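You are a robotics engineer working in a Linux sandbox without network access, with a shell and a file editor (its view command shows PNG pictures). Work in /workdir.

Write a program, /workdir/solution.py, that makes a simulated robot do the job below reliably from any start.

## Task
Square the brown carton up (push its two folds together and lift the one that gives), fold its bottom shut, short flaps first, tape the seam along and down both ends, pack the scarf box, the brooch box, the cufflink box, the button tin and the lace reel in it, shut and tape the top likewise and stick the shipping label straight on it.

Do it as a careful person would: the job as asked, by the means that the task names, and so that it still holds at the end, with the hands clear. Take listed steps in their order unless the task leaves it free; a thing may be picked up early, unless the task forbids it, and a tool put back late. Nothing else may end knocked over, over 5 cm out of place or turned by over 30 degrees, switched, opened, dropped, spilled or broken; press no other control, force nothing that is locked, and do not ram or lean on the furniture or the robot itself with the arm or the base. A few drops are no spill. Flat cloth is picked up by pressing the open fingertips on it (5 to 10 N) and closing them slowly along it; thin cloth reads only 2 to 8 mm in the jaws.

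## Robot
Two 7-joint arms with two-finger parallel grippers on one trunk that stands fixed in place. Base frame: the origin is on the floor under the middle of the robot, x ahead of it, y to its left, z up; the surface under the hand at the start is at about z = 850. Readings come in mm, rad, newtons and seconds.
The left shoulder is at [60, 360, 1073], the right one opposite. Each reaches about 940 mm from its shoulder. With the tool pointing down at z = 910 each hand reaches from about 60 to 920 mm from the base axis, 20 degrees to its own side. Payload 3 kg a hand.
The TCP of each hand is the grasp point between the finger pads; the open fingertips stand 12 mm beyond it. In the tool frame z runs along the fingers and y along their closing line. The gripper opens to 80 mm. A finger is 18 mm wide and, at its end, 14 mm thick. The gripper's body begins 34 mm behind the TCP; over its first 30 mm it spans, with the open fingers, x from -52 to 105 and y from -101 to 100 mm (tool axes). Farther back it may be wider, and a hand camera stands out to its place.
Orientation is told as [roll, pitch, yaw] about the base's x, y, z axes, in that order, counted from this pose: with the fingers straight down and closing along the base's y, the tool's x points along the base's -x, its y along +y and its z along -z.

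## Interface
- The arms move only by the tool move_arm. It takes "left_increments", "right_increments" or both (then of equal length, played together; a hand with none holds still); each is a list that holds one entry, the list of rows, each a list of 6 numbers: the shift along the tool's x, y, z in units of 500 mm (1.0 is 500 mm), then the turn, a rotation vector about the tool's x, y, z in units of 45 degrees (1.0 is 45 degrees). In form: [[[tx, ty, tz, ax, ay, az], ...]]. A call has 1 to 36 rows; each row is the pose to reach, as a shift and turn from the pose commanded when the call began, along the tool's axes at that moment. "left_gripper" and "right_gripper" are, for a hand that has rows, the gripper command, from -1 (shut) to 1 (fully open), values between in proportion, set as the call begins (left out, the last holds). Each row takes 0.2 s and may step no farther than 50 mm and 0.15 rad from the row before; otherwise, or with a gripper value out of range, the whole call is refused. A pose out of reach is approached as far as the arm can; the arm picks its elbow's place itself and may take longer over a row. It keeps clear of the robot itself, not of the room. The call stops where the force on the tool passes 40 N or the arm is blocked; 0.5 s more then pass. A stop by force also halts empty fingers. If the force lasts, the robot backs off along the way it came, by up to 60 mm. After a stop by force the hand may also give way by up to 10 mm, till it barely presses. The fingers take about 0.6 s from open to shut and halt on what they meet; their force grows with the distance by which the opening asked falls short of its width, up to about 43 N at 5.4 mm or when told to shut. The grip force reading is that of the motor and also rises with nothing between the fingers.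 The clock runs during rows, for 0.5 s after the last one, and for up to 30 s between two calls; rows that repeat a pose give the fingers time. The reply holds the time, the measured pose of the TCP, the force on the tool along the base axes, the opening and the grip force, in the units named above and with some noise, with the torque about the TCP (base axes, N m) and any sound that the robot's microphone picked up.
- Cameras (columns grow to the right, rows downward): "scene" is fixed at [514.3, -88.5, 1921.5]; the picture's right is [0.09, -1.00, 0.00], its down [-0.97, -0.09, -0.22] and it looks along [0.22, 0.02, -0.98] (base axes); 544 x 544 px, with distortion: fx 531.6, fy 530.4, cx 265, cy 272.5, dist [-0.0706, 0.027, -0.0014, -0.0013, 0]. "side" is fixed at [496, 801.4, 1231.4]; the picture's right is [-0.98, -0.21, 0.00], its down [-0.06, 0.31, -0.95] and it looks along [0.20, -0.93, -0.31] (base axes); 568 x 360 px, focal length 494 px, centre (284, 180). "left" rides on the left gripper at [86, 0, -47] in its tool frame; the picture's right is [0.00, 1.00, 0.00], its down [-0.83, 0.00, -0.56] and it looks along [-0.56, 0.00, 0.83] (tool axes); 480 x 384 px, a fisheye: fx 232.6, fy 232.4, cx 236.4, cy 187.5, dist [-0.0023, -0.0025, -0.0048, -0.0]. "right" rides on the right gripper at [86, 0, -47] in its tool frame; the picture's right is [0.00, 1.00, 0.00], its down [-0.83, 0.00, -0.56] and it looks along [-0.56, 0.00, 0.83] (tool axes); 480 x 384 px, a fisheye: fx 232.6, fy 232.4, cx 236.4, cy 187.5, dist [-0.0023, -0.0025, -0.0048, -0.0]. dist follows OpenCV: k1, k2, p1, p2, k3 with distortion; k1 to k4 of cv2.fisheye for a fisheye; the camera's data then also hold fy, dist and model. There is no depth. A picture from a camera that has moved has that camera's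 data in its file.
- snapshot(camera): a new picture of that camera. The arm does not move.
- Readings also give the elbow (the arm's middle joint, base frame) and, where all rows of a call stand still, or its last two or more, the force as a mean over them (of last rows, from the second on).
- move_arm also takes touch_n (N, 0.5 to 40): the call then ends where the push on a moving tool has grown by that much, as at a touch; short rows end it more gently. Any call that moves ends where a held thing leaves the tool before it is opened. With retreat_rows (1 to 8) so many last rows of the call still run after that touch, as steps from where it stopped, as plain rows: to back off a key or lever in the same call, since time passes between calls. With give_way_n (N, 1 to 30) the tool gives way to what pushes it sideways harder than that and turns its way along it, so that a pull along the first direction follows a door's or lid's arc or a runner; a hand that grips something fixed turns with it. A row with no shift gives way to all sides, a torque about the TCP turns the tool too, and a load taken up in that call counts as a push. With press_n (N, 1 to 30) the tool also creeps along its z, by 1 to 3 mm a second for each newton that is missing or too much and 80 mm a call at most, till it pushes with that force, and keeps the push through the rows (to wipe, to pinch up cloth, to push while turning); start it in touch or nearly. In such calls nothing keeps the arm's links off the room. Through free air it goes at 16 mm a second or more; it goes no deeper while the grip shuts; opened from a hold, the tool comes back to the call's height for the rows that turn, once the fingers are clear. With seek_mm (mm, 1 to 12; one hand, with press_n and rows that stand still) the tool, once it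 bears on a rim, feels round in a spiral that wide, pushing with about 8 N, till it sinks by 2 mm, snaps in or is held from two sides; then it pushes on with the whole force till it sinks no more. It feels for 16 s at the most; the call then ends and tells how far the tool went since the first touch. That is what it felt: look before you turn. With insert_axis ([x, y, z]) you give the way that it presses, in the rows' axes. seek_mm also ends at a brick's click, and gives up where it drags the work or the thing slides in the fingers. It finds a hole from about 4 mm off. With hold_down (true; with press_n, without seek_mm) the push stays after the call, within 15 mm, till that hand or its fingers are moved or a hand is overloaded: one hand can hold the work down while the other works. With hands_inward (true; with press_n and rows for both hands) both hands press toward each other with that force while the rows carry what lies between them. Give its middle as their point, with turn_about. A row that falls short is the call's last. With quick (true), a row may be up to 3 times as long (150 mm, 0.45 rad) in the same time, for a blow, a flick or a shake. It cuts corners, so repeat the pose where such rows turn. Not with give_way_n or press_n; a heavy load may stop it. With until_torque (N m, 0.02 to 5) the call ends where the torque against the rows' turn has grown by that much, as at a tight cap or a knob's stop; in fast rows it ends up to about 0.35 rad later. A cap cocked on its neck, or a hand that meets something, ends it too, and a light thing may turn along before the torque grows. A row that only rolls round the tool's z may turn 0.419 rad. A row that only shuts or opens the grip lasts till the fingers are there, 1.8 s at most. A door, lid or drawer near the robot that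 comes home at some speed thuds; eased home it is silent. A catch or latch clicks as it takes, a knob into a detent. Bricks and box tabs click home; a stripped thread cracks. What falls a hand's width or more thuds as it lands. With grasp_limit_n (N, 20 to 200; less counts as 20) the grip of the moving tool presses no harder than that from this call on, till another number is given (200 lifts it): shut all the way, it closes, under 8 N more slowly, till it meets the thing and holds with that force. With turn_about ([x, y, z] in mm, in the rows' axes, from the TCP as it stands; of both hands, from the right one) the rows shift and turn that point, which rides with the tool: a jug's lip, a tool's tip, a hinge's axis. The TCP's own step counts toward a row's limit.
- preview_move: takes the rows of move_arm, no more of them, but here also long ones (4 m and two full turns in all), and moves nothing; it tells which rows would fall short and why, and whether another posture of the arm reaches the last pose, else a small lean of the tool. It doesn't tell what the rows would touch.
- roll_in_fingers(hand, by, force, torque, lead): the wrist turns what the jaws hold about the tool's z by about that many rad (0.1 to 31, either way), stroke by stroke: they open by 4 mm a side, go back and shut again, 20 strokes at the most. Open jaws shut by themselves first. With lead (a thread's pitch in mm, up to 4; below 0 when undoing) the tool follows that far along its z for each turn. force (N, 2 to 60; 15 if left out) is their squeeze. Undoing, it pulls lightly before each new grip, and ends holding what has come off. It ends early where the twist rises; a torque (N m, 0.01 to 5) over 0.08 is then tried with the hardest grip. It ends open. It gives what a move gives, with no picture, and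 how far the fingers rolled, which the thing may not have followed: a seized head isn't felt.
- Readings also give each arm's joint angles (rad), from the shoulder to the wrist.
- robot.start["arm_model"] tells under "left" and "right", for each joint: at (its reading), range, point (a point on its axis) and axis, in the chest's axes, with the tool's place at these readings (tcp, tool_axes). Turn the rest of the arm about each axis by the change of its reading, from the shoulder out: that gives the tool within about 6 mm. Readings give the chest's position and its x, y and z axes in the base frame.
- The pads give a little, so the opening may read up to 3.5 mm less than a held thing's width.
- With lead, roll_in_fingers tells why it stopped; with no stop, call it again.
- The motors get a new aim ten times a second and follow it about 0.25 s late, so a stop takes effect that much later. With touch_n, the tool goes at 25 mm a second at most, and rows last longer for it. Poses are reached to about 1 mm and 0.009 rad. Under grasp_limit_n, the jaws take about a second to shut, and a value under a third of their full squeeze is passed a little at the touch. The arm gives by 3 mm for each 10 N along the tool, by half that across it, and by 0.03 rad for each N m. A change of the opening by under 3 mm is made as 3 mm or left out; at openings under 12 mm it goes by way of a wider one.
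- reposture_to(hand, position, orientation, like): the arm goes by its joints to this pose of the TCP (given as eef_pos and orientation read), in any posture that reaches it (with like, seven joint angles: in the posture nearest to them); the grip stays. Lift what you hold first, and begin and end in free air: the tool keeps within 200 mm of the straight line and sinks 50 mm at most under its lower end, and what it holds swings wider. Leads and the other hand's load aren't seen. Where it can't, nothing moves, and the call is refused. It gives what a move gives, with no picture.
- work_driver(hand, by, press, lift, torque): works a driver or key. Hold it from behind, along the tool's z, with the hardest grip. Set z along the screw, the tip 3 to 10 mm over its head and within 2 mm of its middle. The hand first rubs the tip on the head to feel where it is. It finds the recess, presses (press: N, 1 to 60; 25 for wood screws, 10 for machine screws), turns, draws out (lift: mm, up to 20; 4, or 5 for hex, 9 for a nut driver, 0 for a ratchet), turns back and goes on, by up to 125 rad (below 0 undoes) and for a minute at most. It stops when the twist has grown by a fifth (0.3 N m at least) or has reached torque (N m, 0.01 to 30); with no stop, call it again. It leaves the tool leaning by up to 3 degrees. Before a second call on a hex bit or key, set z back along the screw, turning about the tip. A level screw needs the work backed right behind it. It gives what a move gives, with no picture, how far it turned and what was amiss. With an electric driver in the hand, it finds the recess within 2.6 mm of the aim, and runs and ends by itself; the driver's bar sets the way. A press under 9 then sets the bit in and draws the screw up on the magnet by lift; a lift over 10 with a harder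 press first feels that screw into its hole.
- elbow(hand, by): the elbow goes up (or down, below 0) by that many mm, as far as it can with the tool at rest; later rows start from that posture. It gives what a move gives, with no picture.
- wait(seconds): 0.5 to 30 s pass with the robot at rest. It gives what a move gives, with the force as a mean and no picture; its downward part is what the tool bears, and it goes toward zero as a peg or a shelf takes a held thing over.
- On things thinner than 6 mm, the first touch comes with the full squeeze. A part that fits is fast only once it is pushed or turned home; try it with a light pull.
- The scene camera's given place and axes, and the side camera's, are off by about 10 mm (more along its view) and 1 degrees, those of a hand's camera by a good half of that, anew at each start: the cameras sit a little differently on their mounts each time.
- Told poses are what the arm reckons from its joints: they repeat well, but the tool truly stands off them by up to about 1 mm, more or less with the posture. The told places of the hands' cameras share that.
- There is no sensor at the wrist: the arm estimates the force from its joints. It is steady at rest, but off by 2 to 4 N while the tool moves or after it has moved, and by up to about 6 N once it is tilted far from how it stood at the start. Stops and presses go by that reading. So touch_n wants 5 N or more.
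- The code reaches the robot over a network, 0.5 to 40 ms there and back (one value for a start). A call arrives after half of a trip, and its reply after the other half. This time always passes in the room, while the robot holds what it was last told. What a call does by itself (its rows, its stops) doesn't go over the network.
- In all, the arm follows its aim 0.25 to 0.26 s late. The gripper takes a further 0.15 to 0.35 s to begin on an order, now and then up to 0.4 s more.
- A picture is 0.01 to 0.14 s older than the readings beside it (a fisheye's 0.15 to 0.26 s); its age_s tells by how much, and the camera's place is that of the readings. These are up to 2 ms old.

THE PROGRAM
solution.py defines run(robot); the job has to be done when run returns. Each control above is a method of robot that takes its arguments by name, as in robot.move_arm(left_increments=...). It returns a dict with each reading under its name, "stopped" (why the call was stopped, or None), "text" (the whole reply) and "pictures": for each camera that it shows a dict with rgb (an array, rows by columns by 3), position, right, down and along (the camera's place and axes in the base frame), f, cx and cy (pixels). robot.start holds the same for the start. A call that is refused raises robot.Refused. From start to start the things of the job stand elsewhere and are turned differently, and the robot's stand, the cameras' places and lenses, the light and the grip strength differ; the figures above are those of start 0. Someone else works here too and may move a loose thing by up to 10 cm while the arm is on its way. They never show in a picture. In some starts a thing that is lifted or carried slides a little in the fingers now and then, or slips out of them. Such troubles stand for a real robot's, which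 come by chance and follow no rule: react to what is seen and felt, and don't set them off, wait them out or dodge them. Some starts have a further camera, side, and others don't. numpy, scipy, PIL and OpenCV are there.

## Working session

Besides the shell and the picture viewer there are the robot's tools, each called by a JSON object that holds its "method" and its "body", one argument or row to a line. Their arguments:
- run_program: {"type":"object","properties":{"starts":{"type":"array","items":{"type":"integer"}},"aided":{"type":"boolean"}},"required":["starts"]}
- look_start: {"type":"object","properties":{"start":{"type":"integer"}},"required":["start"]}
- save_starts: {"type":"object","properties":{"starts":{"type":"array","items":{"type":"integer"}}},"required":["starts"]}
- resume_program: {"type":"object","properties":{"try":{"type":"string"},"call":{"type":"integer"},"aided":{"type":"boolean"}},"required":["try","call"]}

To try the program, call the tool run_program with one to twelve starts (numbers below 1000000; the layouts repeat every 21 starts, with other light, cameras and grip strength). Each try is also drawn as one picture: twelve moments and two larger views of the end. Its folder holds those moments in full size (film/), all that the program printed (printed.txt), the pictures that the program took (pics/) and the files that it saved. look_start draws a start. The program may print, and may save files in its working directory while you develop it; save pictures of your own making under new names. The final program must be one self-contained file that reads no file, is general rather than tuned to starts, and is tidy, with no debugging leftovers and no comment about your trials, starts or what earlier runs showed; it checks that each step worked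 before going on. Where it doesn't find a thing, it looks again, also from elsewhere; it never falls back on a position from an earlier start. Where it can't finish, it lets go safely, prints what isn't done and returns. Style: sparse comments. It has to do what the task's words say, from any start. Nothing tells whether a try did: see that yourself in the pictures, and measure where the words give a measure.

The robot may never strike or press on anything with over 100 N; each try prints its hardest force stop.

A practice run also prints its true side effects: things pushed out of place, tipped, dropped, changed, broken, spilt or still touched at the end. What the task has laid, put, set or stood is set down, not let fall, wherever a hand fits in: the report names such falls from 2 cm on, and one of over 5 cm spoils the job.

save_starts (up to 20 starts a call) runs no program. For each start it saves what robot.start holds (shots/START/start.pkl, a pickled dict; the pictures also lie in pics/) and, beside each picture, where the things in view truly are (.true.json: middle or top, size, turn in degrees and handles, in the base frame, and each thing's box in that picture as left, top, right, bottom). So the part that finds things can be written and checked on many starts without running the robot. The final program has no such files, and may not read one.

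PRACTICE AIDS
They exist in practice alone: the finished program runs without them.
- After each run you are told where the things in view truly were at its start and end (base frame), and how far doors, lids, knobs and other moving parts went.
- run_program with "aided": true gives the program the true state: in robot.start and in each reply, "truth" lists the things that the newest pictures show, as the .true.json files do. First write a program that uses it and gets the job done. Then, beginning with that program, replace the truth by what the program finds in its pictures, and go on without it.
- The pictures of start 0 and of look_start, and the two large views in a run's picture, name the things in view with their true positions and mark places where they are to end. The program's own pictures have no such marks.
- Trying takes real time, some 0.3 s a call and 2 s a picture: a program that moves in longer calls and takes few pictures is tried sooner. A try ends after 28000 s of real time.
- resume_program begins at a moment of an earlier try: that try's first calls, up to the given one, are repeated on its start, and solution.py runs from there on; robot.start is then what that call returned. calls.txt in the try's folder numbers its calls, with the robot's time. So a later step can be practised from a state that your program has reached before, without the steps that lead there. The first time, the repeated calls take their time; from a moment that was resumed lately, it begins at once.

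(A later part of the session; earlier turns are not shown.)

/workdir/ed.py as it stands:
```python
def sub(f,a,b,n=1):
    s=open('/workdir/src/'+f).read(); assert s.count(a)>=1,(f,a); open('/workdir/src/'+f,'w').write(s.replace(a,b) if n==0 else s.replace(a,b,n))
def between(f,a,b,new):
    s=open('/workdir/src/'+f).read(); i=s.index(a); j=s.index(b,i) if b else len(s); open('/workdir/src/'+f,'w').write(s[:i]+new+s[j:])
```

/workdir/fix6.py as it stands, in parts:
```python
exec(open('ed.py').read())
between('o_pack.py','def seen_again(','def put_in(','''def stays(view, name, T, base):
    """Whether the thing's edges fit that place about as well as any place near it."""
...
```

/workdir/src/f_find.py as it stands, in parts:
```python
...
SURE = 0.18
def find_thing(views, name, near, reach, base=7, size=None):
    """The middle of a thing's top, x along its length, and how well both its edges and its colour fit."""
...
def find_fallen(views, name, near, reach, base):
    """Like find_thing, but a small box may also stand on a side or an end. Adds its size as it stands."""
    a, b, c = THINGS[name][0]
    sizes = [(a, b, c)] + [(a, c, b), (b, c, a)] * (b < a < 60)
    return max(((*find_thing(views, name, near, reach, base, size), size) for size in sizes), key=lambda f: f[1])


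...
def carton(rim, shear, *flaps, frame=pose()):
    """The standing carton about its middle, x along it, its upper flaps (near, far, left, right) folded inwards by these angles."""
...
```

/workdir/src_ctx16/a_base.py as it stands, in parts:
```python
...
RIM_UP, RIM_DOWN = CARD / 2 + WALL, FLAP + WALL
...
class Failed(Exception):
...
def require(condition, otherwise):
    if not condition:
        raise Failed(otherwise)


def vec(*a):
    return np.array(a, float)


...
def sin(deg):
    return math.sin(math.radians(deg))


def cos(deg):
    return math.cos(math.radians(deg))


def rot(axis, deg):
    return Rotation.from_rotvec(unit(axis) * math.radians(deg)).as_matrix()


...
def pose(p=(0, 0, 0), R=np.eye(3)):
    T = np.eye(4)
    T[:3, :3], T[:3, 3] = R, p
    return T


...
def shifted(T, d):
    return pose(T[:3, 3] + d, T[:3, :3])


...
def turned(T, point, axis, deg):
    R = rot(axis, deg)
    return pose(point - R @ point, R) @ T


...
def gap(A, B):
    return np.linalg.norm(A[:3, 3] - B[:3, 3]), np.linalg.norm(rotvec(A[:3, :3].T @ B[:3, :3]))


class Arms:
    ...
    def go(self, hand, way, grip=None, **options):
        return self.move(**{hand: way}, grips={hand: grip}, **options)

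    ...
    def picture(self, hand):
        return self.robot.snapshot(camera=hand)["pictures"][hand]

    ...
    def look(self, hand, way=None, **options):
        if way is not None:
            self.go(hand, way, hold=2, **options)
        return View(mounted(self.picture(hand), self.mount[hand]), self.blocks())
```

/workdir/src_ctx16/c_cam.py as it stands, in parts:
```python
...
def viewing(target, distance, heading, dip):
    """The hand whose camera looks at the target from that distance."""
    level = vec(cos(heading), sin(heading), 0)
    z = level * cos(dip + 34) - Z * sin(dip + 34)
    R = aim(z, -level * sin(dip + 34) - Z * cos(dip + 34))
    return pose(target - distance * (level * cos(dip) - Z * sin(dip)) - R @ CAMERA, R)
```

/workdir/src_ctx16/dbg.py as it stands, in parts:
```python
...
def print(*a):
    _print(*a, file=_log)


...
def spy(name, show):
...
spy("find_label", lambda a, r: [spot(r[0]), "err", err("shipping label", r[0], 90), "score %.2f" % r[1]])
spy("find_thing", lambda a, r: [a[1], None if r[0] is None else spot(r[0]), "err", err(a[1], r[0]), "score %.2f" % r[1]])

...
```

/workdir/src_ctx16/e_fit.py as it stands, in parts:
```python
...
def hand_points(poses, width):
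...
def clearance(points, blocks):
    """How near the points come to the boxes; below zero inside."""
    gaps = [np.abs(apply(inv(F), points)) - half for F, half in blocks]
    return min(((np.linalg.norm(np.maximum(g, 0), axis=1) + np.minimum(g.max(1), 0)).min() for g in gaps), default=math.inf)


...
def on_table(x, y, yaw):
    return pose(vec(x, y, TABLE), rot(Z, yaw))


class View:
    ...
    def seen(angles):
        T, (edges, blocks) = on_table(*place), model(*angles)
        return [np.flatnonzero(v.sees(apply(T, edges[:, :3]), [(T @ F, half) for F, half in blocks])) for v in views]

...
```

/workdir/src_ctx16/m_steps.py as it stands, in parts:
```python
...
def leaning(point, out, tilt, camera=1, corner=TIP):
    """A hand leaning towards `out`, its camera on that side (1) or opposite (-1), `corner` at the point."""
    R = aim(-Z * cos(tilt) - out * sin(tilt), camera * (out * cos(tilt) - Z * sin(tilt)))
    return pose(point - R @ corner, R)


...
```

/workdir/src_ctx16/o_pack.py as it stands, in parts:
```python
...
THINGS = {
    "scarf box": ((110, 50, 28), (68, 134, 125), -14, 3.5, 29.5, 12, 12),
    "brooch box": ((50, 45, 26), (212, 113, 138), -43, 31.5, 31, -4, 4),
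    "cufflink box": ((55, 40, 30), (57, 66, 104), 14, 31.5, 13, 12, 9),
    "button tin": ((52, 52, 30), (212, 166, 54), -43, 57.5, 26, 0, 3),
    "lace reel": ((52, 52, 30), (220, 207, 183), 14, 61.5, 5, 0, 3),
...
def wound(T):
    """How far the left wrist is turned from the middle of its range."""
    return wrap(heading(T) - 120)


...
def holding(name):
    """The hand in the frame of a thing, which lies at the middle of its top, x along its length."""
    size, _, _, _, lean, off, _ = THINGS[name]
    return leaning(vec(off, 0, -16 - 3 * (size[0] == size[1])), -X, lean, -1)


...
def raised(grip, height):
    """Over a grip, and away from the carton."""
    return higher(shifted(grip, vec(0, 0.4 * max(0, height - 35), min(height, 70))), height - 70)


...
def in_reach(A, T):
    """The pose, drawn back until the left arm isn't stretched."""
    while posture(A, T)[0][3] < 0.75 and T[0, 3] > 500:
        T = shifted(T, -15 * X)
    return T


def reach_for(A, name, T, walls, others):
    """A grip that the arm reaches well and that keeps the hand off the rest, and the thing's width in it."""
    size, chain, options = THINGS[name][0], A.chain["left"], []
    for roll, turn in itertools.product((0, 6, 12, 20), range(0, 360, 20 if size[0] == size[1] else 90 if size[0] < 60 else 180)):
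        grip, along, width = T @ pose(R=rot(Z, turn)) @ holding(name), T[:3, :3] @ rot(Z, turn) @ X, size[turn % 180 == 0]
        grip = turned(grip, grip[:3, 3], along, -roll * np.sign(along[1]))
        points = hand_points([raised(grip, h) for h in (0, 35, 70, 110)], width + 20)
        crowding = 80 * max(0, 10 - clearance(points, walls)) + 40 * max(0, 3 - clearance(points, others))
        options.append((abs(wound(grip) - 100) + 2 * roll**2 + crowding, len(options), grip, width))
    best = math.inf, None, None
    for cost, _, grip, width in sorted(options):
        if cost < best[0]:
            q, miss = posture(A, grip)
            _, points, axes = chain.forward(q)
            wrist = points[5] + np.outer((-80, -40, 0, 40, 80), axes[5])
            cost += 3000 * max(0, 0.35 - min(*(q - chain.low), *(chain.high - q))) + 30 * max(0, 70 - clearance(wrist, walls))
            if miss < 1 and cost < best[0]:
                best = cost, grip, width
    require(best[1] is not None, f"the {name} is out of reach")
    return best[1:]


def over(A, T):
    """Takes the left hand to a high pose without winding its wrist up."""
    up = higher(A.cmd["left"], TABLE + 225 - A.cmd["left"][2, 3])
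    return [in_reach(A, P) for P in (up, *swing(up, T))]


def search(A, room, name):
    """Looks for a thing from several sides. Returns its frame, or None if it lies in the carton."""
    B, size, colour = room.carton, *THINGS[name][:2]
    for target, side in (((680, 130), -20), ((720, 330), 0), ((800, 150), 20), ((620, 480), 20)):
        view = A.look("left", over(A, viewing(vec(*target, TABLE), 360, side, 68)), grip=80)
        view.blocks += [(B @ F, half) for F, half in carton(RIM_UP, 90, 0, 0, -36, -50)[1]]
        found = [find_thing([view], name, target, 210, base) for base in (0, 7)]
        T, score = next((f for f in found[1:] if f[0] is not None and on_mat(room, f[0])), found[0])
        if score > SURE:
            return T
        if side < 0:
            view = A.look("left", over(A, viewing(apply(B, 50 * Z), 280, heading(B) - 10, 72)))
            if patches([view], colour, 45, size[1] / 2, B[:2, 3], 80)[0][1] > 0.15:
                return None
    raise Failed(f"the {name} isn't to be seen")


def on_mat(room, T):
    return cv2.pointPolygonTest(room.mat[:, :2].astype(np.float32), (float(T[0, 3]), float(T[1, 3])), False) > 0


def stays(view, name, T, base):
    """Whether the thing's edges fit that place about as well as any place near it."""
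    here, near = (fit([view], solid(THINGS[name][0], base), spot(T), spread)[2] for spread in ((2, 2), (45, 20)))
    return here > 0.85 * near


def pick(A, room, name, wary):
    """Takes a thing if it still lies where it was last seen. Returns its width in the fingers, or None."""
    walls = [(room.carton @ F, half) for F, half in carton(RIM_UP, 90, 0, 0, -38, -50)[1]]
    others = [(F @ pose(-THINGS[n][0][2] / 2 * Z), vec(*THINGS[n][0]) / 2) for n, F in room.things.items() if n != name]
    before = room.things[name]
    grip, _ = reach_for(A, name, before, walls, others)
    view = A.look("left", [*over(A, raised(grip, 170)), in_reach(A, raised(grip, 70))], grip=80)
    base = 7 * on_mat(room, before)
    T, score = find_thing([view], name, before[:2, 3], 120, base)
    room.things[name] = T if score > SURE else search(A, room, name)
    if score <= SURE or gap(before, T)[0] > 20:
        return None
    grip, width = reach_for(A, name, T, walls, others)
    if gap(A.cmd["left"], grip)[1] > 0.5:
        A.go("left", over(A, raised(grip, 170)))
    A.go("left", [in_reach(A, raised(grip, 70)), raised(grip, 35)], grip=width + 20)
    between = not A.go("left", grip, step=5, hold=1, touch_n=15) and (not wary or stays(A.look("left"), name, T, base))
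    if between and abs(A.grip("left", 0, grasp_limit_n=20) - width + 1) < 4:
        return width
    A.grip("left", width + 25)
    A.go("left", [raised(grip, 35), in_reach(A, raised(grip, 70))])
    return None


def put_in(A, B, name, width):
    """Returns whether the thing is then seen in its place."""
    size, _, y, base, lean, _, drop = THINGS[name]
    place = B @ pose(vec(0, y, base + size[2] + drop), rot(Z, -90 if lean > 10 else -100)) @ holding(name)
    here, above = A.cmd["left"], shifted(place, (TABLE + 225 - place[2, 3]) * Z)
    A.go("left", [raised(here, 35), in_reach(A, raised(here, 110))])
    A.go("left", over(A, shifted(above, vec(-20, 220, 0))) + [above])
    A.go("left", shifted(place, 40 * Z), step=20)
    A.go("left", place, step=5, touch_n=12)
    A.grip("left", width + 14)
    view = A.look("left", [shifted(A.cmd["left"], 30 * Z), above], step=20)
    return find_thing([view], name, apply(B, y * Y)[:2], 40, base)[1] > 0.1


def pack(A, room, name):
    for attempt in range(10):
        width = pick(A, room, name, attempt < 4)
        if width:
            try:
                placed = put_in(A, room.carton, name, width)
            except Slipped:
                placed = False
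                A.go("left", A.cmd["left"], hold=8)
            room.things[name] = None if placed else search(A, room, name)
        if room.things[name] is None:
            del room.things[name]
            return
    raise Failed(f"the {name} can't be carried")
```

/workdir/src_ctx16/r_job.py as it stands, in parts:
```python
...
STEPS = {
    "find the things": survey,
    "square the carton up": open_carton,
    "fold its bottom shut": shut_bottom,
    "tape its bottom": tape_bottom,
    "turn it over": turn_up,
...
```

```bash
cd /workdir && cat > /tmp/edit3.py <<'EOF'
exec(open("ed.py").read())
f="o_pack.py"
between(f,'def reach_for(','    best = math.inf','''def reach_for(A, room, name, T, hold, widths):
    """Of a hold on a thing in even turns about its frame, each with its width, one that the arm reaches well and clear of the rest."""
    walls = [(room.carton @ F, half) for F, half in carton(RIM_UP, 90, 0, 0, -38, -50)[1]]
    others = [(F @ pose(-THINGS[n][0][2] / 2 * Z), vec(*THINGS[n][0]) / 2) for n, F in room.things.items() if n != name]
    chain, options = A.chain["left"], []
    for roll, (i, width) in itertools.product((0, 6, 12, 20), enumerate(widths)):
        F = T @ pose(R=rot(Z, 360 * i / len(widths)))
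        grip = turned(F @ hold, (F @ hold)[:3, 3], F[:3, 0], -roll * np.sign(F[1, 0]))
        points = hand_points([raised(grip, h) for h in (0, 35, 70, 110)], width + 20)
        crowding = 80 * max(0, 10 - clearance(points, walls)) + 40 * max(0, 3 - clearance(points, others))
        options.append((abs(wound(grip) - 100) + 2 * roll**2 + crowding, len(options), grip, width))
''')
sub(f,'''        found = [find_thing([view], name, target, 210, base) for base in (0, 7)]
        T, score = next(''','''        found = [find_fallen([view], name, target, 210, base) for base in (0, 7)]
        T, score, _ = next(''')
between(f,'def pick(','def put_in(','''def go_down(A, grip, opening=None):
    """Returns whether the hand gets there without a touch."""
    if gap(A.cmd["left"], grip)[1] > 0.5:
        A.go("left", over(A, raised(grip, 170)))
    A.go("left", [in_reach(A, raised(grip, 70)), raised(grip, 35)], grip=opening)
    return not A.go("left", grip, step=5, hold=1, touch_n=15)


def shuts_on(A, width):
    return abs(A.grip("left", 0, grasp_limit_n=20) - width + 1) < 4


def go_up(A, grip, opening=None):
    if opening:
        A.grip("left", opening)
    A.go("left", [raised(grip, 35), in_reach(A, raised(grip, 70))])


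def lay_flat(A, room, name):
    """Looks at a thing from two sides and, if it stands on a side or an end, tips it onto a free part of the mat."""
    near, middle = room.things[name], room.mat.mean(0)
    views = [A.look("left", over(A, viewing(near[:3, 3], 260, side, 62)), grip=80) for side in (-50, 20)]
    T, score, size = find_fallen(views, name, near[:2, 3], 60, 7 * on_mat(room, near))
    if score < SURE or size == THINGS[name][0]:
        return
    width, thickness, height = size
    grip, _ = reach_for(A, room, name, T @ pose(R=rot(Z, 90)), leaning(-22 * Z, -X, 15), [width] * 2)
    if go_down(A, grip, width + 20) and shuts_on(A, width):
        others = np.array([F[:3, 3] for n, F in room.things.items() if n != name])
        free = pose(max((middle + room.mat) / 2, key=lambda p: np.linalg.norm(others - p, axis=1).min()))
        tipped = leaning((4 + thickness / 2 * sin(63) + (height - 22) * cos(63)) * Z, -X, 48, -1)
        go_up(A, grip)
        grip, _ = reach_for(A, room, name, free, tipped, [width] * 18)
        go_down(A, grip)
        room.things[name] = shifted(free, thickness * Z)
    go_up(A, grip, width + 25)


def pick(A, room, name, wary):
    """Takes a thing if it still lies where it was last seen. Returns its width in the fingers, or None."""
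    length, width, _ = THINGS[name][0]
    widths = [width] * 18 if length == width else [width, length] * 2 if length < 60 else [width] * 2
    before = room.things[name]
    grip, _ = reach_for(A, room, name, before, holding(name), widths)
    view = A.look("left", [*over(A, raised(grip, 170)), in_reach(A, raised(grip, 70))], grip=80)
    base = 7 * on_mat(room, before)
    T, score = find_thing([view], name, before[:2, 3], 120, base)
    room.things[name] = T if score > SURE else search(A, room, name)
    if score <= SURE or gap(before, T)[0] > 20:
        return None
    grip, width = reach_for(A, room, name, T, holding(name), widths)
    if go_down(A, grip, width + 20) and (not wary or stays(A.look("left"), name, T, base)) and shuts_on(A, width):
        return width
    go_up(A, grip, width + 25)
    return None


''')
between(f,'def pack(',None,'''def pack(A, room, name):
    for attempt in range(10):
        try:
            if attempt:
                lay_flat(A, room, name)
            width = pick(A, room, name, attempt < 4)
            if width:
                room.things[name] = None if put_in(A, room.carton, name, width) else search(A, room, name)
        except Slipped:
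            A.go("left", A.cmd["left"], hold=8)
            room.things[name] = search(A, room, name)
        if room.things[name] is None:
            del room.things[name]
            return
    raise Failed(f"the {name} can't be carried")
''')
sub("dbg.py",'spy("find_thing", lambda a, r: [a[1], ','spy("find_thing", lambda a, r: [a[1], a[5:], ')
EOF
python3 /tmp/edit3.py && cat > exp/e45.py <<'EOF'

def truly(A, name):
    A.picture("scene")
    print("TRUE", name, [(t["centre"], t["yaw"], t["tilt"]) for t in A.truth if t["name"] == name])


def topple(A, room, name, turn, yaw):
    """Stands a flat box on a side (turn 90) or an end (0)."""
    a, b, t = THINGS[name][0]
    h, width = (b, a) if turn else (a, b)
    T = room.things[name]
    view = A.look("left", over(A, viewing(T[:3, 3], 220, 0, 66)), grip=80)
    T = find_thing([view], name, T[:2, 3], 60)[0]
    grip, _ = reach_for(A, room, name, T @ pose(R=rot(Z, turn)), leaning(vec(20 - h / 2, 0, -17), -X, 46, -1), [width] * 2)
    require(go_down(A, grip, width + 20) and shuts_on(A, width), "topple missed")
    go_up(A, grip)
    spot_ = on_table(*T[:2, 3], yaw) @ pose(7 * Z)
    grip, _ = reach_for(A, room, name, spot_, leaning((h - 20 + 5) * Z, -X, 27), [width] * 2)
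    go_down(A, grip)
    go_up(A, grip, width + 25)
    truly(A, name)


def fill2(A, room):
    pack(A, room, "scarf box")
    for name, turn, yaw in TESTS:
        print("== test", name, turn, yaw)
        try: topple(A, room, name, turn, yaw)
        except Failed as e: print("no topple", e); go_up(A, A.cmd["left"], 80); continue
        lay_flat(A, room, name)
        truly(A, name)
        if name == "brooch box" and turn == 0: pack(A, room, name)
    pack(A, room, "cufflink box")


TESTS = ("brooch box", 90, 30), ("brooch box", 0, 100), ("cufflink box", 90, 150), ("cufflink box", 0, 75), ("cufflink box", 90, 0)
STEPS["pack the things"] = fill2
EOF
python3 mk.py 080_start49 5 5 exp/e45.py
```

```text
080_start49 t 425.1 [['208', '425.1', 's', 'move_arm']]
```

{"method": "resume_program", "body": {
  "try": "080_start49",
  "call": 208,
  "aided": true
}}

```text
start 49: the program ran to its end; ended at 695 s after 134 calls; force stops 0; side effects: none; picture: runs/089_start49/film.png
truly, at the start (base frame, mm): brown carton middle [714.0, 26.0, 852.0], turned -82.0 degrees; scarf box middle [653.0, 274.0, 872.0], turned 89.0 degrees; brown carton inside top [670.0, 19.0, 928.0], turned -82.0 degrees; brooch box middle [737.0, 224.0, 871.0], turned 89.0 degrees; cufflink box middle [739.0, 320.0, 873.0], turned 89.0 degrees; button tin middle [820.0, 223.0, 873.0], turned 89.0 degrees; lace reel middle [822.0, 319.0, 873.0], turned 89.0 degrees; shipping label middle [880.0, -329.0, 925.0], turned -89.0 degrees; order board middle [738.0, 272.0, 854.0], turned 89.0 degrees; brown carton right bottom flap middle [658.0, -170.0, 854.0], turned to -0.0 degrees (shut 90.0, open 0.0); brown carton back bottom flap middle [648.0, -136.0, 861.0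], turned to 0.0 degrees (shut 90.0, open 0.0); skein middle [680.0, 560.0, 867.0], turned 110.0 degrees; brown carton right wall middle [742.0, -157.0, 854.0], turned to 2.0 degrees (shut 90.0, open 0.0); brown carton left bottom flap middle [625.0, 48.0, 858.0], turned to 0.0 degrees (shut 90.0, open 0.0); brown carton back wall middle [736.0, -122.0, 861.0], turned to 178.0 degrees (shut 90.0, open 0.0); brown carton left wall middle [709.0, 61.0, 858.0], turned to 2.0 degrees (shut 90.0, open 0.0)
truly, at the end (base frame, mm): brown carton middle [639.0, -107.0, 902.0], turned 157.0 degrees; scarf box middle [669.0, -54.0, 868.0], turned 67.0 degrees; brown carton inside top [669.0, -36.0, 858.0], turned 157.0 degrees; brooch box middle [745.0, 221.0, 871.0], turned -67.0 degrees; cufflink box middle [604.0, 326.0, 872.0], turned 97.0 degrees; button tin middle [817.0, 220.0, 873.0], turned 88.0 degrees; lace reel middle [819.0, 314.0, 873.0], turned 88.0 degrees; shipping label middle [880.0, -329.0, 925.0], turned -89.0 degrees; brown carton front top flap middle [627.0, -135.0, 977.0], turned to -50.4 degrees (shut 90.0, open 0.0); brown carton right top flap middle [566.0, 7.0, 988.0], turned to 0.1 degrees (shut 90.0, open 0.0); brown carton back top flap middle [709.0, 57.0, 983.0], turned to -41.1 degrees (shut 90.0, open 0.0); brown carton right wall middle [566.0, 8.0, 903.0], turned to 89.7 degrees (shut 90.0, open 0.0); brown carton left top flap middle [772.0, -81.0, 988.0], turned to 0.0 degrees (shut 90.0, open 0.0); order board middle [734.0, 268.0, 854.0], turned 88.0 degrees; brown carton back wall middle [699.0, 34.0, 903.0], turned to 90.3 degrees (shut 90.0, open 0.0); brown carton front bottom flap middle [654.0, -72.0, 852.0], turned to 89.7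 degrees (shut 90.0, open 0.0)
truly, parts that move: brown carton right bottom flap turns from 90 (shut) to 0 (open) degrees: -0 at the start, -0 to 122.9 on the way, 89.7 at the end; brown carton back bottom flap turns from 90 (shut) to 0 (open) degrees: 0 at the start, -68 to 90.3 on the way, 89.7 at the end; brown carton right wall turns from 90 (shut) to 0 (open) degrees: 2 at the start, 2 to 135 on the way, 89.7 at the end; brown carton left bottom flap turns from 90 (shut) to 0 (open) degrees: 0 at the start, -0.2 to 114.4 on the way, 89.8 at the end; brown carton back wall turns from 90 (shut) to 0 (open) degrees: 178 at the start, 45 to 178 on the way, 90.3 at the end; brown carton left wall turns from 90 (shut) to 0 (open) degrees: 2 at the start, 2 to 135 on the way, 89.7 at the end; brown carton right top flap turns from 90 (shut) to 0 (open) degrees: -0 at the start, -0 to 0.2 on the way, 0.1 at the end; brown carton front bottom flap turns from 90 (shut) to 0 (open) degrees: 0.1 at the start, -68 to 90.3 on the way, 89.7 at the end
```

```bash
cd /workdir && sed 's/ :: .*//' runs/089_start49/log.txt | sed 's/ cpu .*//' | cut -c1-190 | sed -n '14,200p'
```

```text
SEEN p3 thing scarf box () [666.7 -54.6  67.2] err [-1.4  1.9  0.2] score 0.37
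== test brooch box 90 30
#14 455s topple:1844 |l [722 225 1024] F[0 2 0] w79.9
SEEN p4 thing brooch box () [736.  225.  -90.3] err [1.  1.  0.7] score 0.38
#16 462s go_down:1275 |l [724 279 1046] F[0 2 2] w79.9
#17 463s go_down:1276 |l [725 224 911] F[-1 3 3] w70.0
#18 465s go_down:1277 |l [726 224 876] F[0 3 4] w70.0
#19 467s shuts_on:1281 |l [725 225 876] F[0 3 4] w49.1 g18
#20 468s go_up:1287 |l [724 239 946] F[0 2 1] w49.1
#21 476s go_down:1275 |l [731 277 1068] F[1 2 1] w49.1
#22 477s go_down:1276 |l [732 221 934] F[0 2 1] w49.1
#23 479s go_down:1277 |l [732 222 898] F[1 1 1] w49.1
#24 481s go_up:1286 |l [732 222 898] F[1 1 1] w75.0
#25 482s go_up:1287 |l [731 237 969] F[1 1 1] w75.0
TRUE brooch box [([729.0, 221.0, 880.0], -60.0, 86)]
#27 486s lay_flat:1293 |l [709 257 1058] F[1 2 1] w80.1
#29 489s lay_flat:1293 |l [697 211 1059] F[0 2 0] w80.1
SEEN p7 thing brooch box ((50, 45, 26),) [729.5 221.  -61.3] err [ 0.2  0.4 -1.3] score 0.15
SEEN p7 thing brooch box ((50, 26, 45),) [729.5 222.  -59. ] err [-0.6  0.9  1. ] score 0.32
SEEN p7 thing brooch box ((45, 26, 50),) [728.  223.5 -57.3] err [-2.7  0.4  2.7] score 0.26
#31 492s go_down:1276 |l [728 221 929] F[2 1 1] w70.0
#32 494s go_down:1277 |l [728 220 893] F[1 2 0] w70.0
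#33 496s shuts_on:1281 |l [728 220 893] F[1 2 0] w49.3 g18
#34 497s go_up:1287 |l [727 234 963] F[0 1 0] w49.3
#35 501s go_down:1275 |l [611 282 1060] F[2 2 -1] w49.1
#36 502s go_down:1276 |l [681 228 925] F[0 3 -1] w49.1
#37 504s go_down:1277 |l [681 228 889] F[2 3 -1] w49.1
#38 506s go_up:1286 |l [681 228 889] F[1 3 0] w75.0
#39 507s go_up:1287 |l [682 243 960] F[0 2 -1] w75.0
TRUE brooch box [([677.0, 225.0, 871.0], -72.0, 0)]
== test brooch box 0 100
#41 510s topple:1844 |l [659 226 1021] F[0 1 0] w80.1
SEEN p9 thing brooch box () [676.1 227.2 -70.7] err [-2.4 -0.2  1.3] score 0.35
#43 515s go_down:1275 |l [672 295 1046] F[-1 2 0] w80.1
#44 516s go_down:1276 |l [672 239 910] F[-1 3 1] w64.5
#45 518s go_down:1277 |l [672 240 877] F[1 3 7] w64.5
#46 522s shuts_on:1281 |l [672 240 876] F[-1 3 2] w0.0 g4
no topple topple missed
#47 524s go_up:1286 |l [673 240 878] F[0 4 7] w79.6
#48 525s go_up:1287 |l [671 254 946] F[-2 2 0] w79.9
== test cufflink box 90 150
#49 530s topple:1844 |l [725 321 1028] F[1 2 0] w79.9
SEEN p10 thing cufflink box () [737.  316.5  90.1] err [-0.5 -0.   2.1] score 0.32
#51 537s go_down:1275 |l [727 370 1050] F[0 2 2] w79.9
#52 539s go_down:1276 |l [728 316 914] F[1 3 3] w74.8
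#53 541s go_down:1277 |l [729 316 879] F[0 3 3] w74.8
#54 543s shuts_on:1281 |l [728 316 880] F[0 3 3] w54.1 g18
#55 544s go_up:1287 |l [728 331 950] F[0 2 3] w54.1
#56 550s go_down:1275 |l [732 374 1063] F[0 2 1] w54.1
#57 551s go_down:1276 |l [732 319 928] F[0 2 3] w54.1
#58 554s go_down:1277 |l [732 319 893] F[0 2 0] w54.1
#59 555s go_up:1286 |l [732 319 893] F[0 3 0] w80.1
#60 556s go_up:1287 |l [732 333 962] F[-1 4 1] w80.1
TRUE cufflink box [([734.0, 319.0, 878.0], -120.0, 87)]
#62 559s lay_flat:1293 |l [710 352 1062] F[2 2 1] w80.1 |r [561 -125 991] F[1 0 6] w3.3
#64 562s lay_flat:1293 |l [698 307 1062] F[-1 1 -1] w80.1 |r [561 -125 991] F[0 1 6] w3.3
SEEN p13 thing cufflink box ((55, 40, 30),) [731.5 318.5  60.7] err [ 1.7 -1.9  0.7] score 0.21
SEEN p13 thing cufflink box ((55, 30, 40),) [732.6 320.7  61.6] err [-0.8 -2.   1.6] score 0.26
SEEN p13 thing cufflink box ((40, 30, 55),) [721.  313.5  64.2] err [11.3 -8.5  4.2] score 0.16
#66 566s go_down:1275 |l [724 376 1058] F[0 2 1] w80.1 |r [561 -125 991] F[-1 -1 7] w3.3
#67 567s go_down:1276 |l [729 321 922] F[-1 3 1] w75.0 |r [561 -125 991] F[1 1 6] w3.3
#68 570s go_down:1277 |l [730 321 888] F[0 2 1] w75.0 |r [561 -125 991] F[0 0 6] w3.3
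#69 572s shuts_on:1281 |l [730 322 888] F[0 3 0] w54.1 g18 |r [561 -125 991] F[0 0 6] w3.3
#70 573s go_up:1287 |l [730 336 958] F[-1 3 0] w54.1
#71 578s go_down:1275 |l [610 380 1059] F[-1 3 -2] w54.1
#72 579s go_down:1276 |l [681 326 924] F[0 3 -1] w54.1 |r [561 -125 991] F[1 1 6] w3.3
#73 581s go_down:1277 |l [681 326 888] F[-1 3 0] w54.1 |r [561 -125 991] F[1 0 6] w3.3
#74 583s go_up:1286 |l [681 326 888] F[-1 3 0] w80.1 |r [561 -125 991] F[0 1 6] w3.3
#75 584s go_up:1287 |l [680 340 958] F[0 4 0] w80.1
TRUE cufflink box [([680.0, 325.0, 873.0], -48.0, 0)]
== test cufflink box 0 75
#77 588s topple:1844 |l [660 320 1025] F[0 2 0] w80.1
SEEN p15 thing cufflink box () [680.  325.2 -48. ] err [-0.2  0.1 -0. ] score 0.27
#79 592s go_down:1275 |l [620 367 1049] F[2 1 1] w80.1 |r [561 -125 991] F[1 -2 6] w3.3
#80 594s go_down:1276 |l [690 313 914] F[2 -1 -1] w59.0
#81 596s go_down:1277 |l [691 312 879] F[2 0 -1] w59.0
#82 598s shuts_on:1281 |l [691 312 879] F[2 0 -1] w39.2 g19
#83 599s go_up:1287 |l [690 326 950] F[2 2 -1] w39.2
#84 604s go_down:1275 |l [654 385 1077] F[0 3 -1] w39.2
#85 606s go_down:1276 |l [681 330 943] F[0 3 0] w39.2 |r [561 -125 991] F[1 0 6] w3.3
#86 608s go_down:1277 |l [682 330 907] F[0 3 1] w39.2
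#87 610s go_up:1286 |l [682 330 907] F[0 3 2] w65.1
#88 610s go_up:1287 |l [681 344 978] F[0 2 -1] w65.1
TRUE cufflink box [([683.0, 335.0, 885.0], -105.0, 87)]
#90 614s lay_flat:1293 |l [646 352 1059] F[0 2 -1] w80.1
#92 618s lay_flat:1293 |l [635 306 1059] F[0 2 1] w80.1
SEEN p18 thing cufflink box ((55, 40, 30),) [688.5 329.7 -16. ] err [ 3.7  6.7 89. ] score 0.14
SEEN p18 thing cufflink box ((55, 30, 40),) [683.3 338.8 -14. ] err [ -3.8  -0.7 -89. ] score 0.15
SEEN p18 thing cufflink box ((40, 30, 55),) [682.  333.7 -13.8] err [  1.5  -0.6 -88.8] score 0.25
#94 622s go_down:1275 |l [678 384 1073] F[0 0 1] w80.1
#95 623s go_down:1276 |l [681 330 938] F[1 2 0] w60.3
#96 625s go_down:1277 |l [681 330 903] F[2 1 2] w60.3
#97 627s shuts_on:1281 |l [681 330 902] F[0 1 2] w38.9 g17
#98 628s go_up:1287 |l [681 344 972] F[1 1 0] w38.9
#99 632s go_down:1275 |l [610 380 1065] F[1 2 0] w38.9
#100 634s go_down:1276 |l [680 326 930] F[0 3 -1] w38.9
#101 636s go_down:1277 |l [681 326 897] F[2 3 4] w38.9
#102 638s go_up:1286 |l [681 326 895] F[2 2 1] w64.9
#103 639s go_up:1287 |l [680 340 966] F[0 3 -1] w64.9
TRUE cufflink box [([677.0, 321.0, 873.0], 40.0, 180)]
== test cufflink box 90 0
#105 643s topple:1844 |l [660 320 1025] F[0 2 -1] w79.9
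SEEN p20 thing cufflink box () [678.5 321.2  40.4] err [ 1.3 -0.8  0.4] score 0.25
#107 646s go_down:1275 |l [613 368 1049] F[2 0 0] w79.9 |r [561 -125 991] F[-1 0 7] w3.3
#108 648s go_down:1276 |l [684 314 914] F[3 1 -1] w74.8 |r [561 -125 991] F[-1 1 6] w3.3
#109 650s go_down:1277 |l [684 314 879] F[2 0 0] w74.8 |r [561 -125 991] F[-1 0 6] w3.3
#110 652s shuts_on:1281 |l [684 314 879] F[1 0 0] w53.5 g18
#111 653s go_up:1287 |l [684 328 950] F[2 0 -2] w53.5
#112 657s go_down:1275 |l [672 375 1063] F[0 3 1] w53.5
#113 658s go_down:1276 |l [673 320 928] F[0 1 2] w53.5
#114 660s go_down:1277 |l [673 320 894] F[-1 3 3] w53.2
#115 662s go_up:1286 |l [673 320 892] F[0 2 2] w80.1
#116 663s go_up:1287 |l [672 335 962] F[1 1 1] w80.1
TRUE cufflink box [([668.0, 320.0, 878.0], 90.0, 87)]
#118 667s lay_flat:1293 |l [647 352 1059] F[0 1 0] w80.1
#120 671s lay_flat:1293 |l [634 306 1059] F[1 2 1] w80.1
SEEN p23 thing cufflink box ((55, 40, 30),) [666.5 322.7  89.3] err [ 2.7  1.5 -0.7] score 0.20
SEEN p23 thing cufflink box ((55, 30, 40),) [666.5 320.3 -88.7] err [0.3 1.5 1.3] score 0.30
SEEN p23 thing cufflink box ((40, 30, 55),) [658.5 315.2  94. ] err [-4.8  9.5  4. ] score 0.17
#122 673s go_down:1276 |l [663 319 923] F[2 2 1] w75.0
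#123 675s go_down:1277 |l [663 319 888] F[1 2 1] w75.0
#124 677s shuts_on:1281 |l [663 319 888] F[0 2 1] w53.5 g18
#125 678s go_up:1287 |l [663 334 958] F[0 3 0] w53.5
#126 681s go_down:1275 |l [648 347 1070] F[0 2 1] w29.9 // heard: thud // stopped in row 7 (left hand): the held thing left the tool; the commanded pose is now the measured one
FAILED ['main:1764', 'fill2:1862', 'lay_flat:1305', 'go_down:1275', 'go:179', 'move:171'] it slipped out of the fingers
[-0.9  0.2  1.   1.9 -0.2  1.2  0.4] [-0.1  0.   0.4  2.4  1.5  0.6 -0.5]
#130 682s let_go:1576 |r [560 -125 992] F[-1 0 3] w3.3 // stopped in row 2 (right hand): the force on the tool changed by as much as was asked; the commanded pose now lies on the row's lin
#131 683s let_go:1579 |l [648 347 1070] F[1 3 1] w25.1
#132 688s let_go:1582 |l [519 250 1169] F[1 3 1] w25.1
#133 689s let_go:1579 |r [560 -125 992] F[0 1 2] w28.4
#134 695s let_go:1582 |r [520 -299 1170] F[0 1 2] w28.4
```

```bash
cd /workdir && ls && ls src && wc -l src/*.py && cat final.sh && diff -rq src src_ctx16
```

```text
__pycache__
build.sh
dev.py
dry.py
ed.py
exp
final.sh
final_v1.py
final_v2.py
fit.py
fix1.py
fix2.py
fix3.py
fix4.py
fix5.py
fix6.py
fix7.py
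last.sh
lg.py
mk.py
mont.py
mounts.pkl
pics
q.py
runs
shots
solution.py
src
src_ctx10
src_ctx11
src_ctx12
src_ctx13
src_ctx14
src_ctx15
src_ctx16
src_ctx9
start0
t1.py
t10.py
t11.py
t12.py
t13.py
t14.py
t15.py
t16.py
t17.py
t18.py
t19.py
t2.py
t20.py
t21.py
t22.py
t23.py
t24.py
t25.py
t26.py
t27.py
t28.py
t29.py
t3.py
t30.py
t31.py
t32.py
t33.py
t34.py
t35.py
t36.py
t37.py
t38.py
t39.py
t4.py
t40.py
t41.py
t42.py
t43.py
t44.py
t45.py
t46.py
t47.py
t48.py
t49.py
t5.py
t50.py
t51.py
t52.py
t53.py
t54.py
t55.py
t56.py
t57.py
t6.py
t7.py
t8.py
t9.py
up.py
v
walls.py
a_base.py
b_kin.py
c_cam.py
d_cal.py
dbg.py
e_fit.py
f_find.py
m_steps.py
n_tape.py
o_pack.py
p_label.py
r_job.py
z_model.txt
  215 src/a_base.py
   46 src/b_kin.py
   54 src/c_cam.py
   67 src/d_cal.py
  232 src/dbg.py
  149 src/e_fit.py
  161 src/f_find.py
  279 src/m_steps.py
  189 src/n_tape.py
  197 src/o_pack.py
   60 src/p_label.py
  178 src/r_job.py
 1827 total
#!/bin/bash
cd /workdir; cat src/[a-z]_*.py > solution.py; python3 -m py_compile solution.py
Files src/dbg.py and src_ctx16/dbg.py differ
Files src/f_find.py and src_ctx16/f_find.py differ
Files src/o_pack.py and src_ctx16/o_pack.py differ
```

```bash
cd /workdir && cat src/o_pack.py
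```

```text
# The hand only fits into the carton's middle, so the things are stacked there:
# size, colour, place across the carton, height of what it rests on, lean of the hand, grip off the middle, gap at release.
THINGS = {
    "scarf box": ((110, 50, 28), (68, 134, 125), -14, 3.5, 29.5, 12, 12),
    "brooch box": ((50, 45, 26), (212, 113, 138), -43, 31.5, 31, -4, 4),
    "cufflink box": ((55, 40, 30), (57, 66, 104), 14, 31.5, 13, 12, 9),
    "button tin": ((52, 52, 30), (212, 166, 54), -43, 57.5, 26, 0, 3),
    "lace reel": ((52, 52, 30), (220, 207, 183), 14, 61.5, 5, 0, 3),
}


def wound(T):
    """How far the left wrist is turned from the middle of its range."""
    return wrap(heading(T) - 120)


def swing(start, goal, count=6):
    """Poses from start to goal whose camera does not pass the end of the wrist's range."""
    yaw = wound(goal) - wound(start)
    unwound = pose(goal[:3, 3], rot(Z, -yaw) @ goal[:3, :3])
    way = [(blend(start, unwound, t), t) for t in np.linspace(0, 1, count + 1)[1:]]
    return [pose(T[:3, 3], rot(Z, yaw * t) @ T[:3, :3]) for T, t in way]


def holding(name):
    """The hand in the frame of a thing, which lies at the middle of its top, x along its length."""
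    size, _, _, _, lean, off, _ = THINGS[name]
    return leaning(vec(off, 0, -16 - 3 * (size[0] == size[1])), -X, lean, -1)


def higher(T, by):
    """With its wrist far out, the arm can only rise if it also draws back."""
    return shifted(T, max(0, by) * vec(-np.interp(apply(T, -260 * Z)[0], (660, 800), (0, 0.7)), 0, 1))


def raised(grip, height):
    """Over a grip, and away from the carton."""
    return higher(shifted(grip, vec(0, 0.4 * max(0, height - 35), min(height, 70))), height - 70)


def posture(A, T):
    """The left arm's joints at a pose, and how far (mm) they miss it."""
    return A.chain["left"].solve(T, (0, 0.6, 0, 1.6, 0, 1.2, math.radians(wound(T) - 50)), 0.1, held=[0])


def in_reach(A, T):
    """The pose, drawn back until the left arm isn't stretched."""
    while posture(A, T)[0][3] < 0.75 and T[0, 3] > 500:
        T = shifted(T, -15 * X)
    return T


def reach_for(A, room, name, T, hold, widths):
    """Of a hold on a thing in even turns about its frame, each with its width, one that the arm reaches well and clear of the rest."""
    walls = [(room.carton @ F, half) for F, half in carton(RIM_UP, 90, 0, 0, -38, -50)[1]]
    others = [(F @ pose(-THINGS[n][0][2] / 2 * Z), vec(*THINGS[n][0]) / 2) for n, F in room.things.items() if n != name]
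    chain, options = A.chain["left"], []
    for roll, (i, width) in itertools.product((0, 6, 12, 20), enumerate(widths)):
        F = T @ pose(R=rot(Z, 360 * i / len(widths)))
        grip = turned(F @ hold, (F @ hold)[:3, 3], F[:3, 0], -roll * np.sign(F[1, 0]))
        points = hand_points([raised(grip, h) for h in (0, 35, 70, 110)], width + 20)
        crowding = 80 * max(0, 10 - clearance(points, walls)) + 40 * max(0, 3 - clearance(points, others))
        options.append((abs(wound(grip) - 100) + 2 * roll**2 + crowding, len(options), grip, width))
    best = math.inf, None, None
    for cost, _, grip, width in sorted(options):
        if cost < best[0]:
            q, miss = posture(A, grip)
            _, points, axes = chain.forward(q)
            wrist = points[5] + np.outer((-80, -40, 0, 40, 80), axes[5])
            cost += 3000 * max(0, 0.35 - min(*(q - chain.low), *(chain.high - q))) + 30 * max(0, 70 - clearance(wrist, walls))
            if miss < 1 and cost < best[0]:
                best = cost, grip, width
    require(best[1] is not None, f"the {name} is out of reach")
    return best[1:]


def over(A, T):
    """Takes the left hand to a high pose without winding its wrist up."""
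    up = higher(A.cmd["left"], TABLE + 225 - A.cmd["left"][2, 3])
    return [in_reach(A, P) for P in (up, *swing(up, T))]


def search(A, room, name):
    """Looks for a thing from several sides. Returns its frame, or None if it lies in the carton."""
    B, size, colour = room.carton, *THINGS[name][:2]
    for target, side in (((680, 130), -20), ((720, 330), 0), ((800, 150), 20), ((620, 480), 20)):
        view = A.look("left", over(A, viewing(vec(*target, TABLE), 360, side, 68)), grip=80)
        view.blocks += [(B @ F, half) for F, half in carton(RIM_UP, 90, 0, 0, -36, -50)[1]]
        found = [find_fallen([view], name, target, 210, base) for base in (0, 7)]
        T, score, _ = next((f for f in found[1:] if f[0] is not None and on_mat(room, f[0])), found[0])
        if score > SURE:
            return T
        if side < 0:
            view = A.look("left", over(A, viewing(apply(B, 50 * Z), 280, heading(B) - 10, 72)))
            if patches([view], colour, 45, size[1] / 2, B[:2, 3], 80)[0][1] > 0.15:
                return None
    raise Failed(f"the {name} isn't to be seen")


def on_mat(room, T):
    return cv2.pointPolygonTest(room.mat[:, :2].astype(np.float32), (float(T[0, 3]), float(T[1, 3])), False) > 0


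def stays(view, name, T, base):
    """Whether the thing's edges fit that place about as well as any place near it."""
    here, near = (fit([view], solid(THINGS[name][0], base), spot(T), spread)[2] for spread in ((2, 2), (45, 20)))
    return here > 0.85 * near


def go_down(A, grip, opening=None):
    """Returns whether the hand gets there without a touch."""
    if gap(A.cmd["left"], grip)[1] > 0.5:
        A.go("left", over(A, raised(grip, 170)))
    A.go("left", [in_reach(A, raised(grip, 70)), raised(grip, 35)], grip=opening)
    return not A.go("left", grip, step=5, hold=1, touch_n=15)


def shuts_on(A, width):
    return abs(A.grip("left", 0, grasp_limit_n=20) - width + 1) < 4


def go_up(A, grip, opening=None):
    if opening:
        A.grip("left", opening)
    A.go("left", [raised(grip, 35), in_reach(A, raised(grip, 70))])


def lay_flat(A, room, name):
    """Looks at a thing from two sides and, if it stands on a side or an end, tips it onto a free part of the mat."""
    near, middle = room.things[name], room.mat.mean(0)
    views = [A.look("left", over(A, viewing(near[:3, 3], 260, side, 62)), grip=80) for side in (-50, 20)]
    T, score, size = find_fallen(views, name, near[:2, 3], 60, 7 * on_mat(room, near))
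    if score < SURE or size == THINGS[name][0]:
        return
    width, thickness, height = size
    grip, _ = reach_for(A, room, name, T @ pose(R=rot(Z, 90)), leaning(-22 * Z, -X, 15), [width] * 2)
    if go_down(A, grip, width + 20) and shuts_on(A, width):
        others = np.array([F[:3, 3] for n, F in room.things.items() if n != name])
        free = pose(max((middle + room.mat) / 2, key=lambda p: np.linalg.norm(others - p, axis=1).min()))
        tipped = leaning((4 + thickness / 2 * sin(63) + (height - 22) * cos(63)) * Z, -X, 48, -1)
        go_up(A, grip)
        grip, _ = reach_for(A, room, name, free, tipped, [width] * 18)
        go_down(A, grip)
        room.things[name] = shifted(free, thickness * Z)
    go_up(A, grip, width + 25)


def pick(A, room, name, wary):
    """Takes a thing if it still lies where it was last seen. Returns its width in the fingers, or None."""
    length, width, _ = THINGS[name][0]
    widths = [width] * 18 if length == width else [width, length] * 2 if length < 60 else [width] * 2
    before = room.things[name]
    grip, _ = reach_for(A, room, name, before, holding(name), widths)
    view = A.look("left", [*over(A, raised(grip, 170)), in_reach(A, raised(grip, 70))], grip=80)
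    base = 7 * on_mat(room, before)
    T, score = find_thing([view], name, before[:2, 3], 120, base)
    room.things[name] = T if score > SURE else search(A, room, name)
    if score <= SURE or gap(before, T)[0] > 20:
        return None
    grip, width = reach_for(A, room, name, T, holding(name), widths)
    if go_down(A, grip, width + 20) and (not wary or stays(A.look("left"), name, T, base)) and shuts_on(A, width):
        return width
    go_up(A, grip, width + 25)
    return None


def put_in(A, B, name, width):
    """Returns whether the thing is then seen in its place."""
    size, _, y, base, lean, _, drop = THINGS[name]
    place = B @ pose(vec(0, y, base + size[2] + drop), rot(Z, -90 if lean > 10 else -100)) @ holding(name)
    here, above = A.cmd["left"], shifted(place, (TABLE + 225 - place[2, 3]) * Z)
    A.go("left", [raised(here, 35), in_reach(A, raised(here, 110))])
    A.go("left", over(A, shifted(above, vec(-20, 220, 0))) + [above])
    A.go("left", shifted(place, 40 * Z), step=20)
    A.go("left", place, step=5, touch_n=12)
    A.grip("left", width + 14)
    view = A.look("left", [shifted(A.cmd["left"], 30 * Z), above], step=20)
    return find_thing([view], name, apply(B, y * Y)[:2], 40, base)[1] > 0.1


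def pack(A, room, name):
    for attempt in range(10):
        try:
            if attempt:
                lay_flat(A, room, name)
            width = pick(A, room, name, attempt < 4)
            if width:
                room.things[name] = None if put_in(A, room.carton, name, width) else search(A, room, name)
        except Slipped:
            A.go("left", A.cmd["left"], hold=8)
            room.things[name] = search(A, room, name)
        if room.things[name] is None:
            del room.things[name]
            return
    raise Failed(f"the {name} can't be carried")
```

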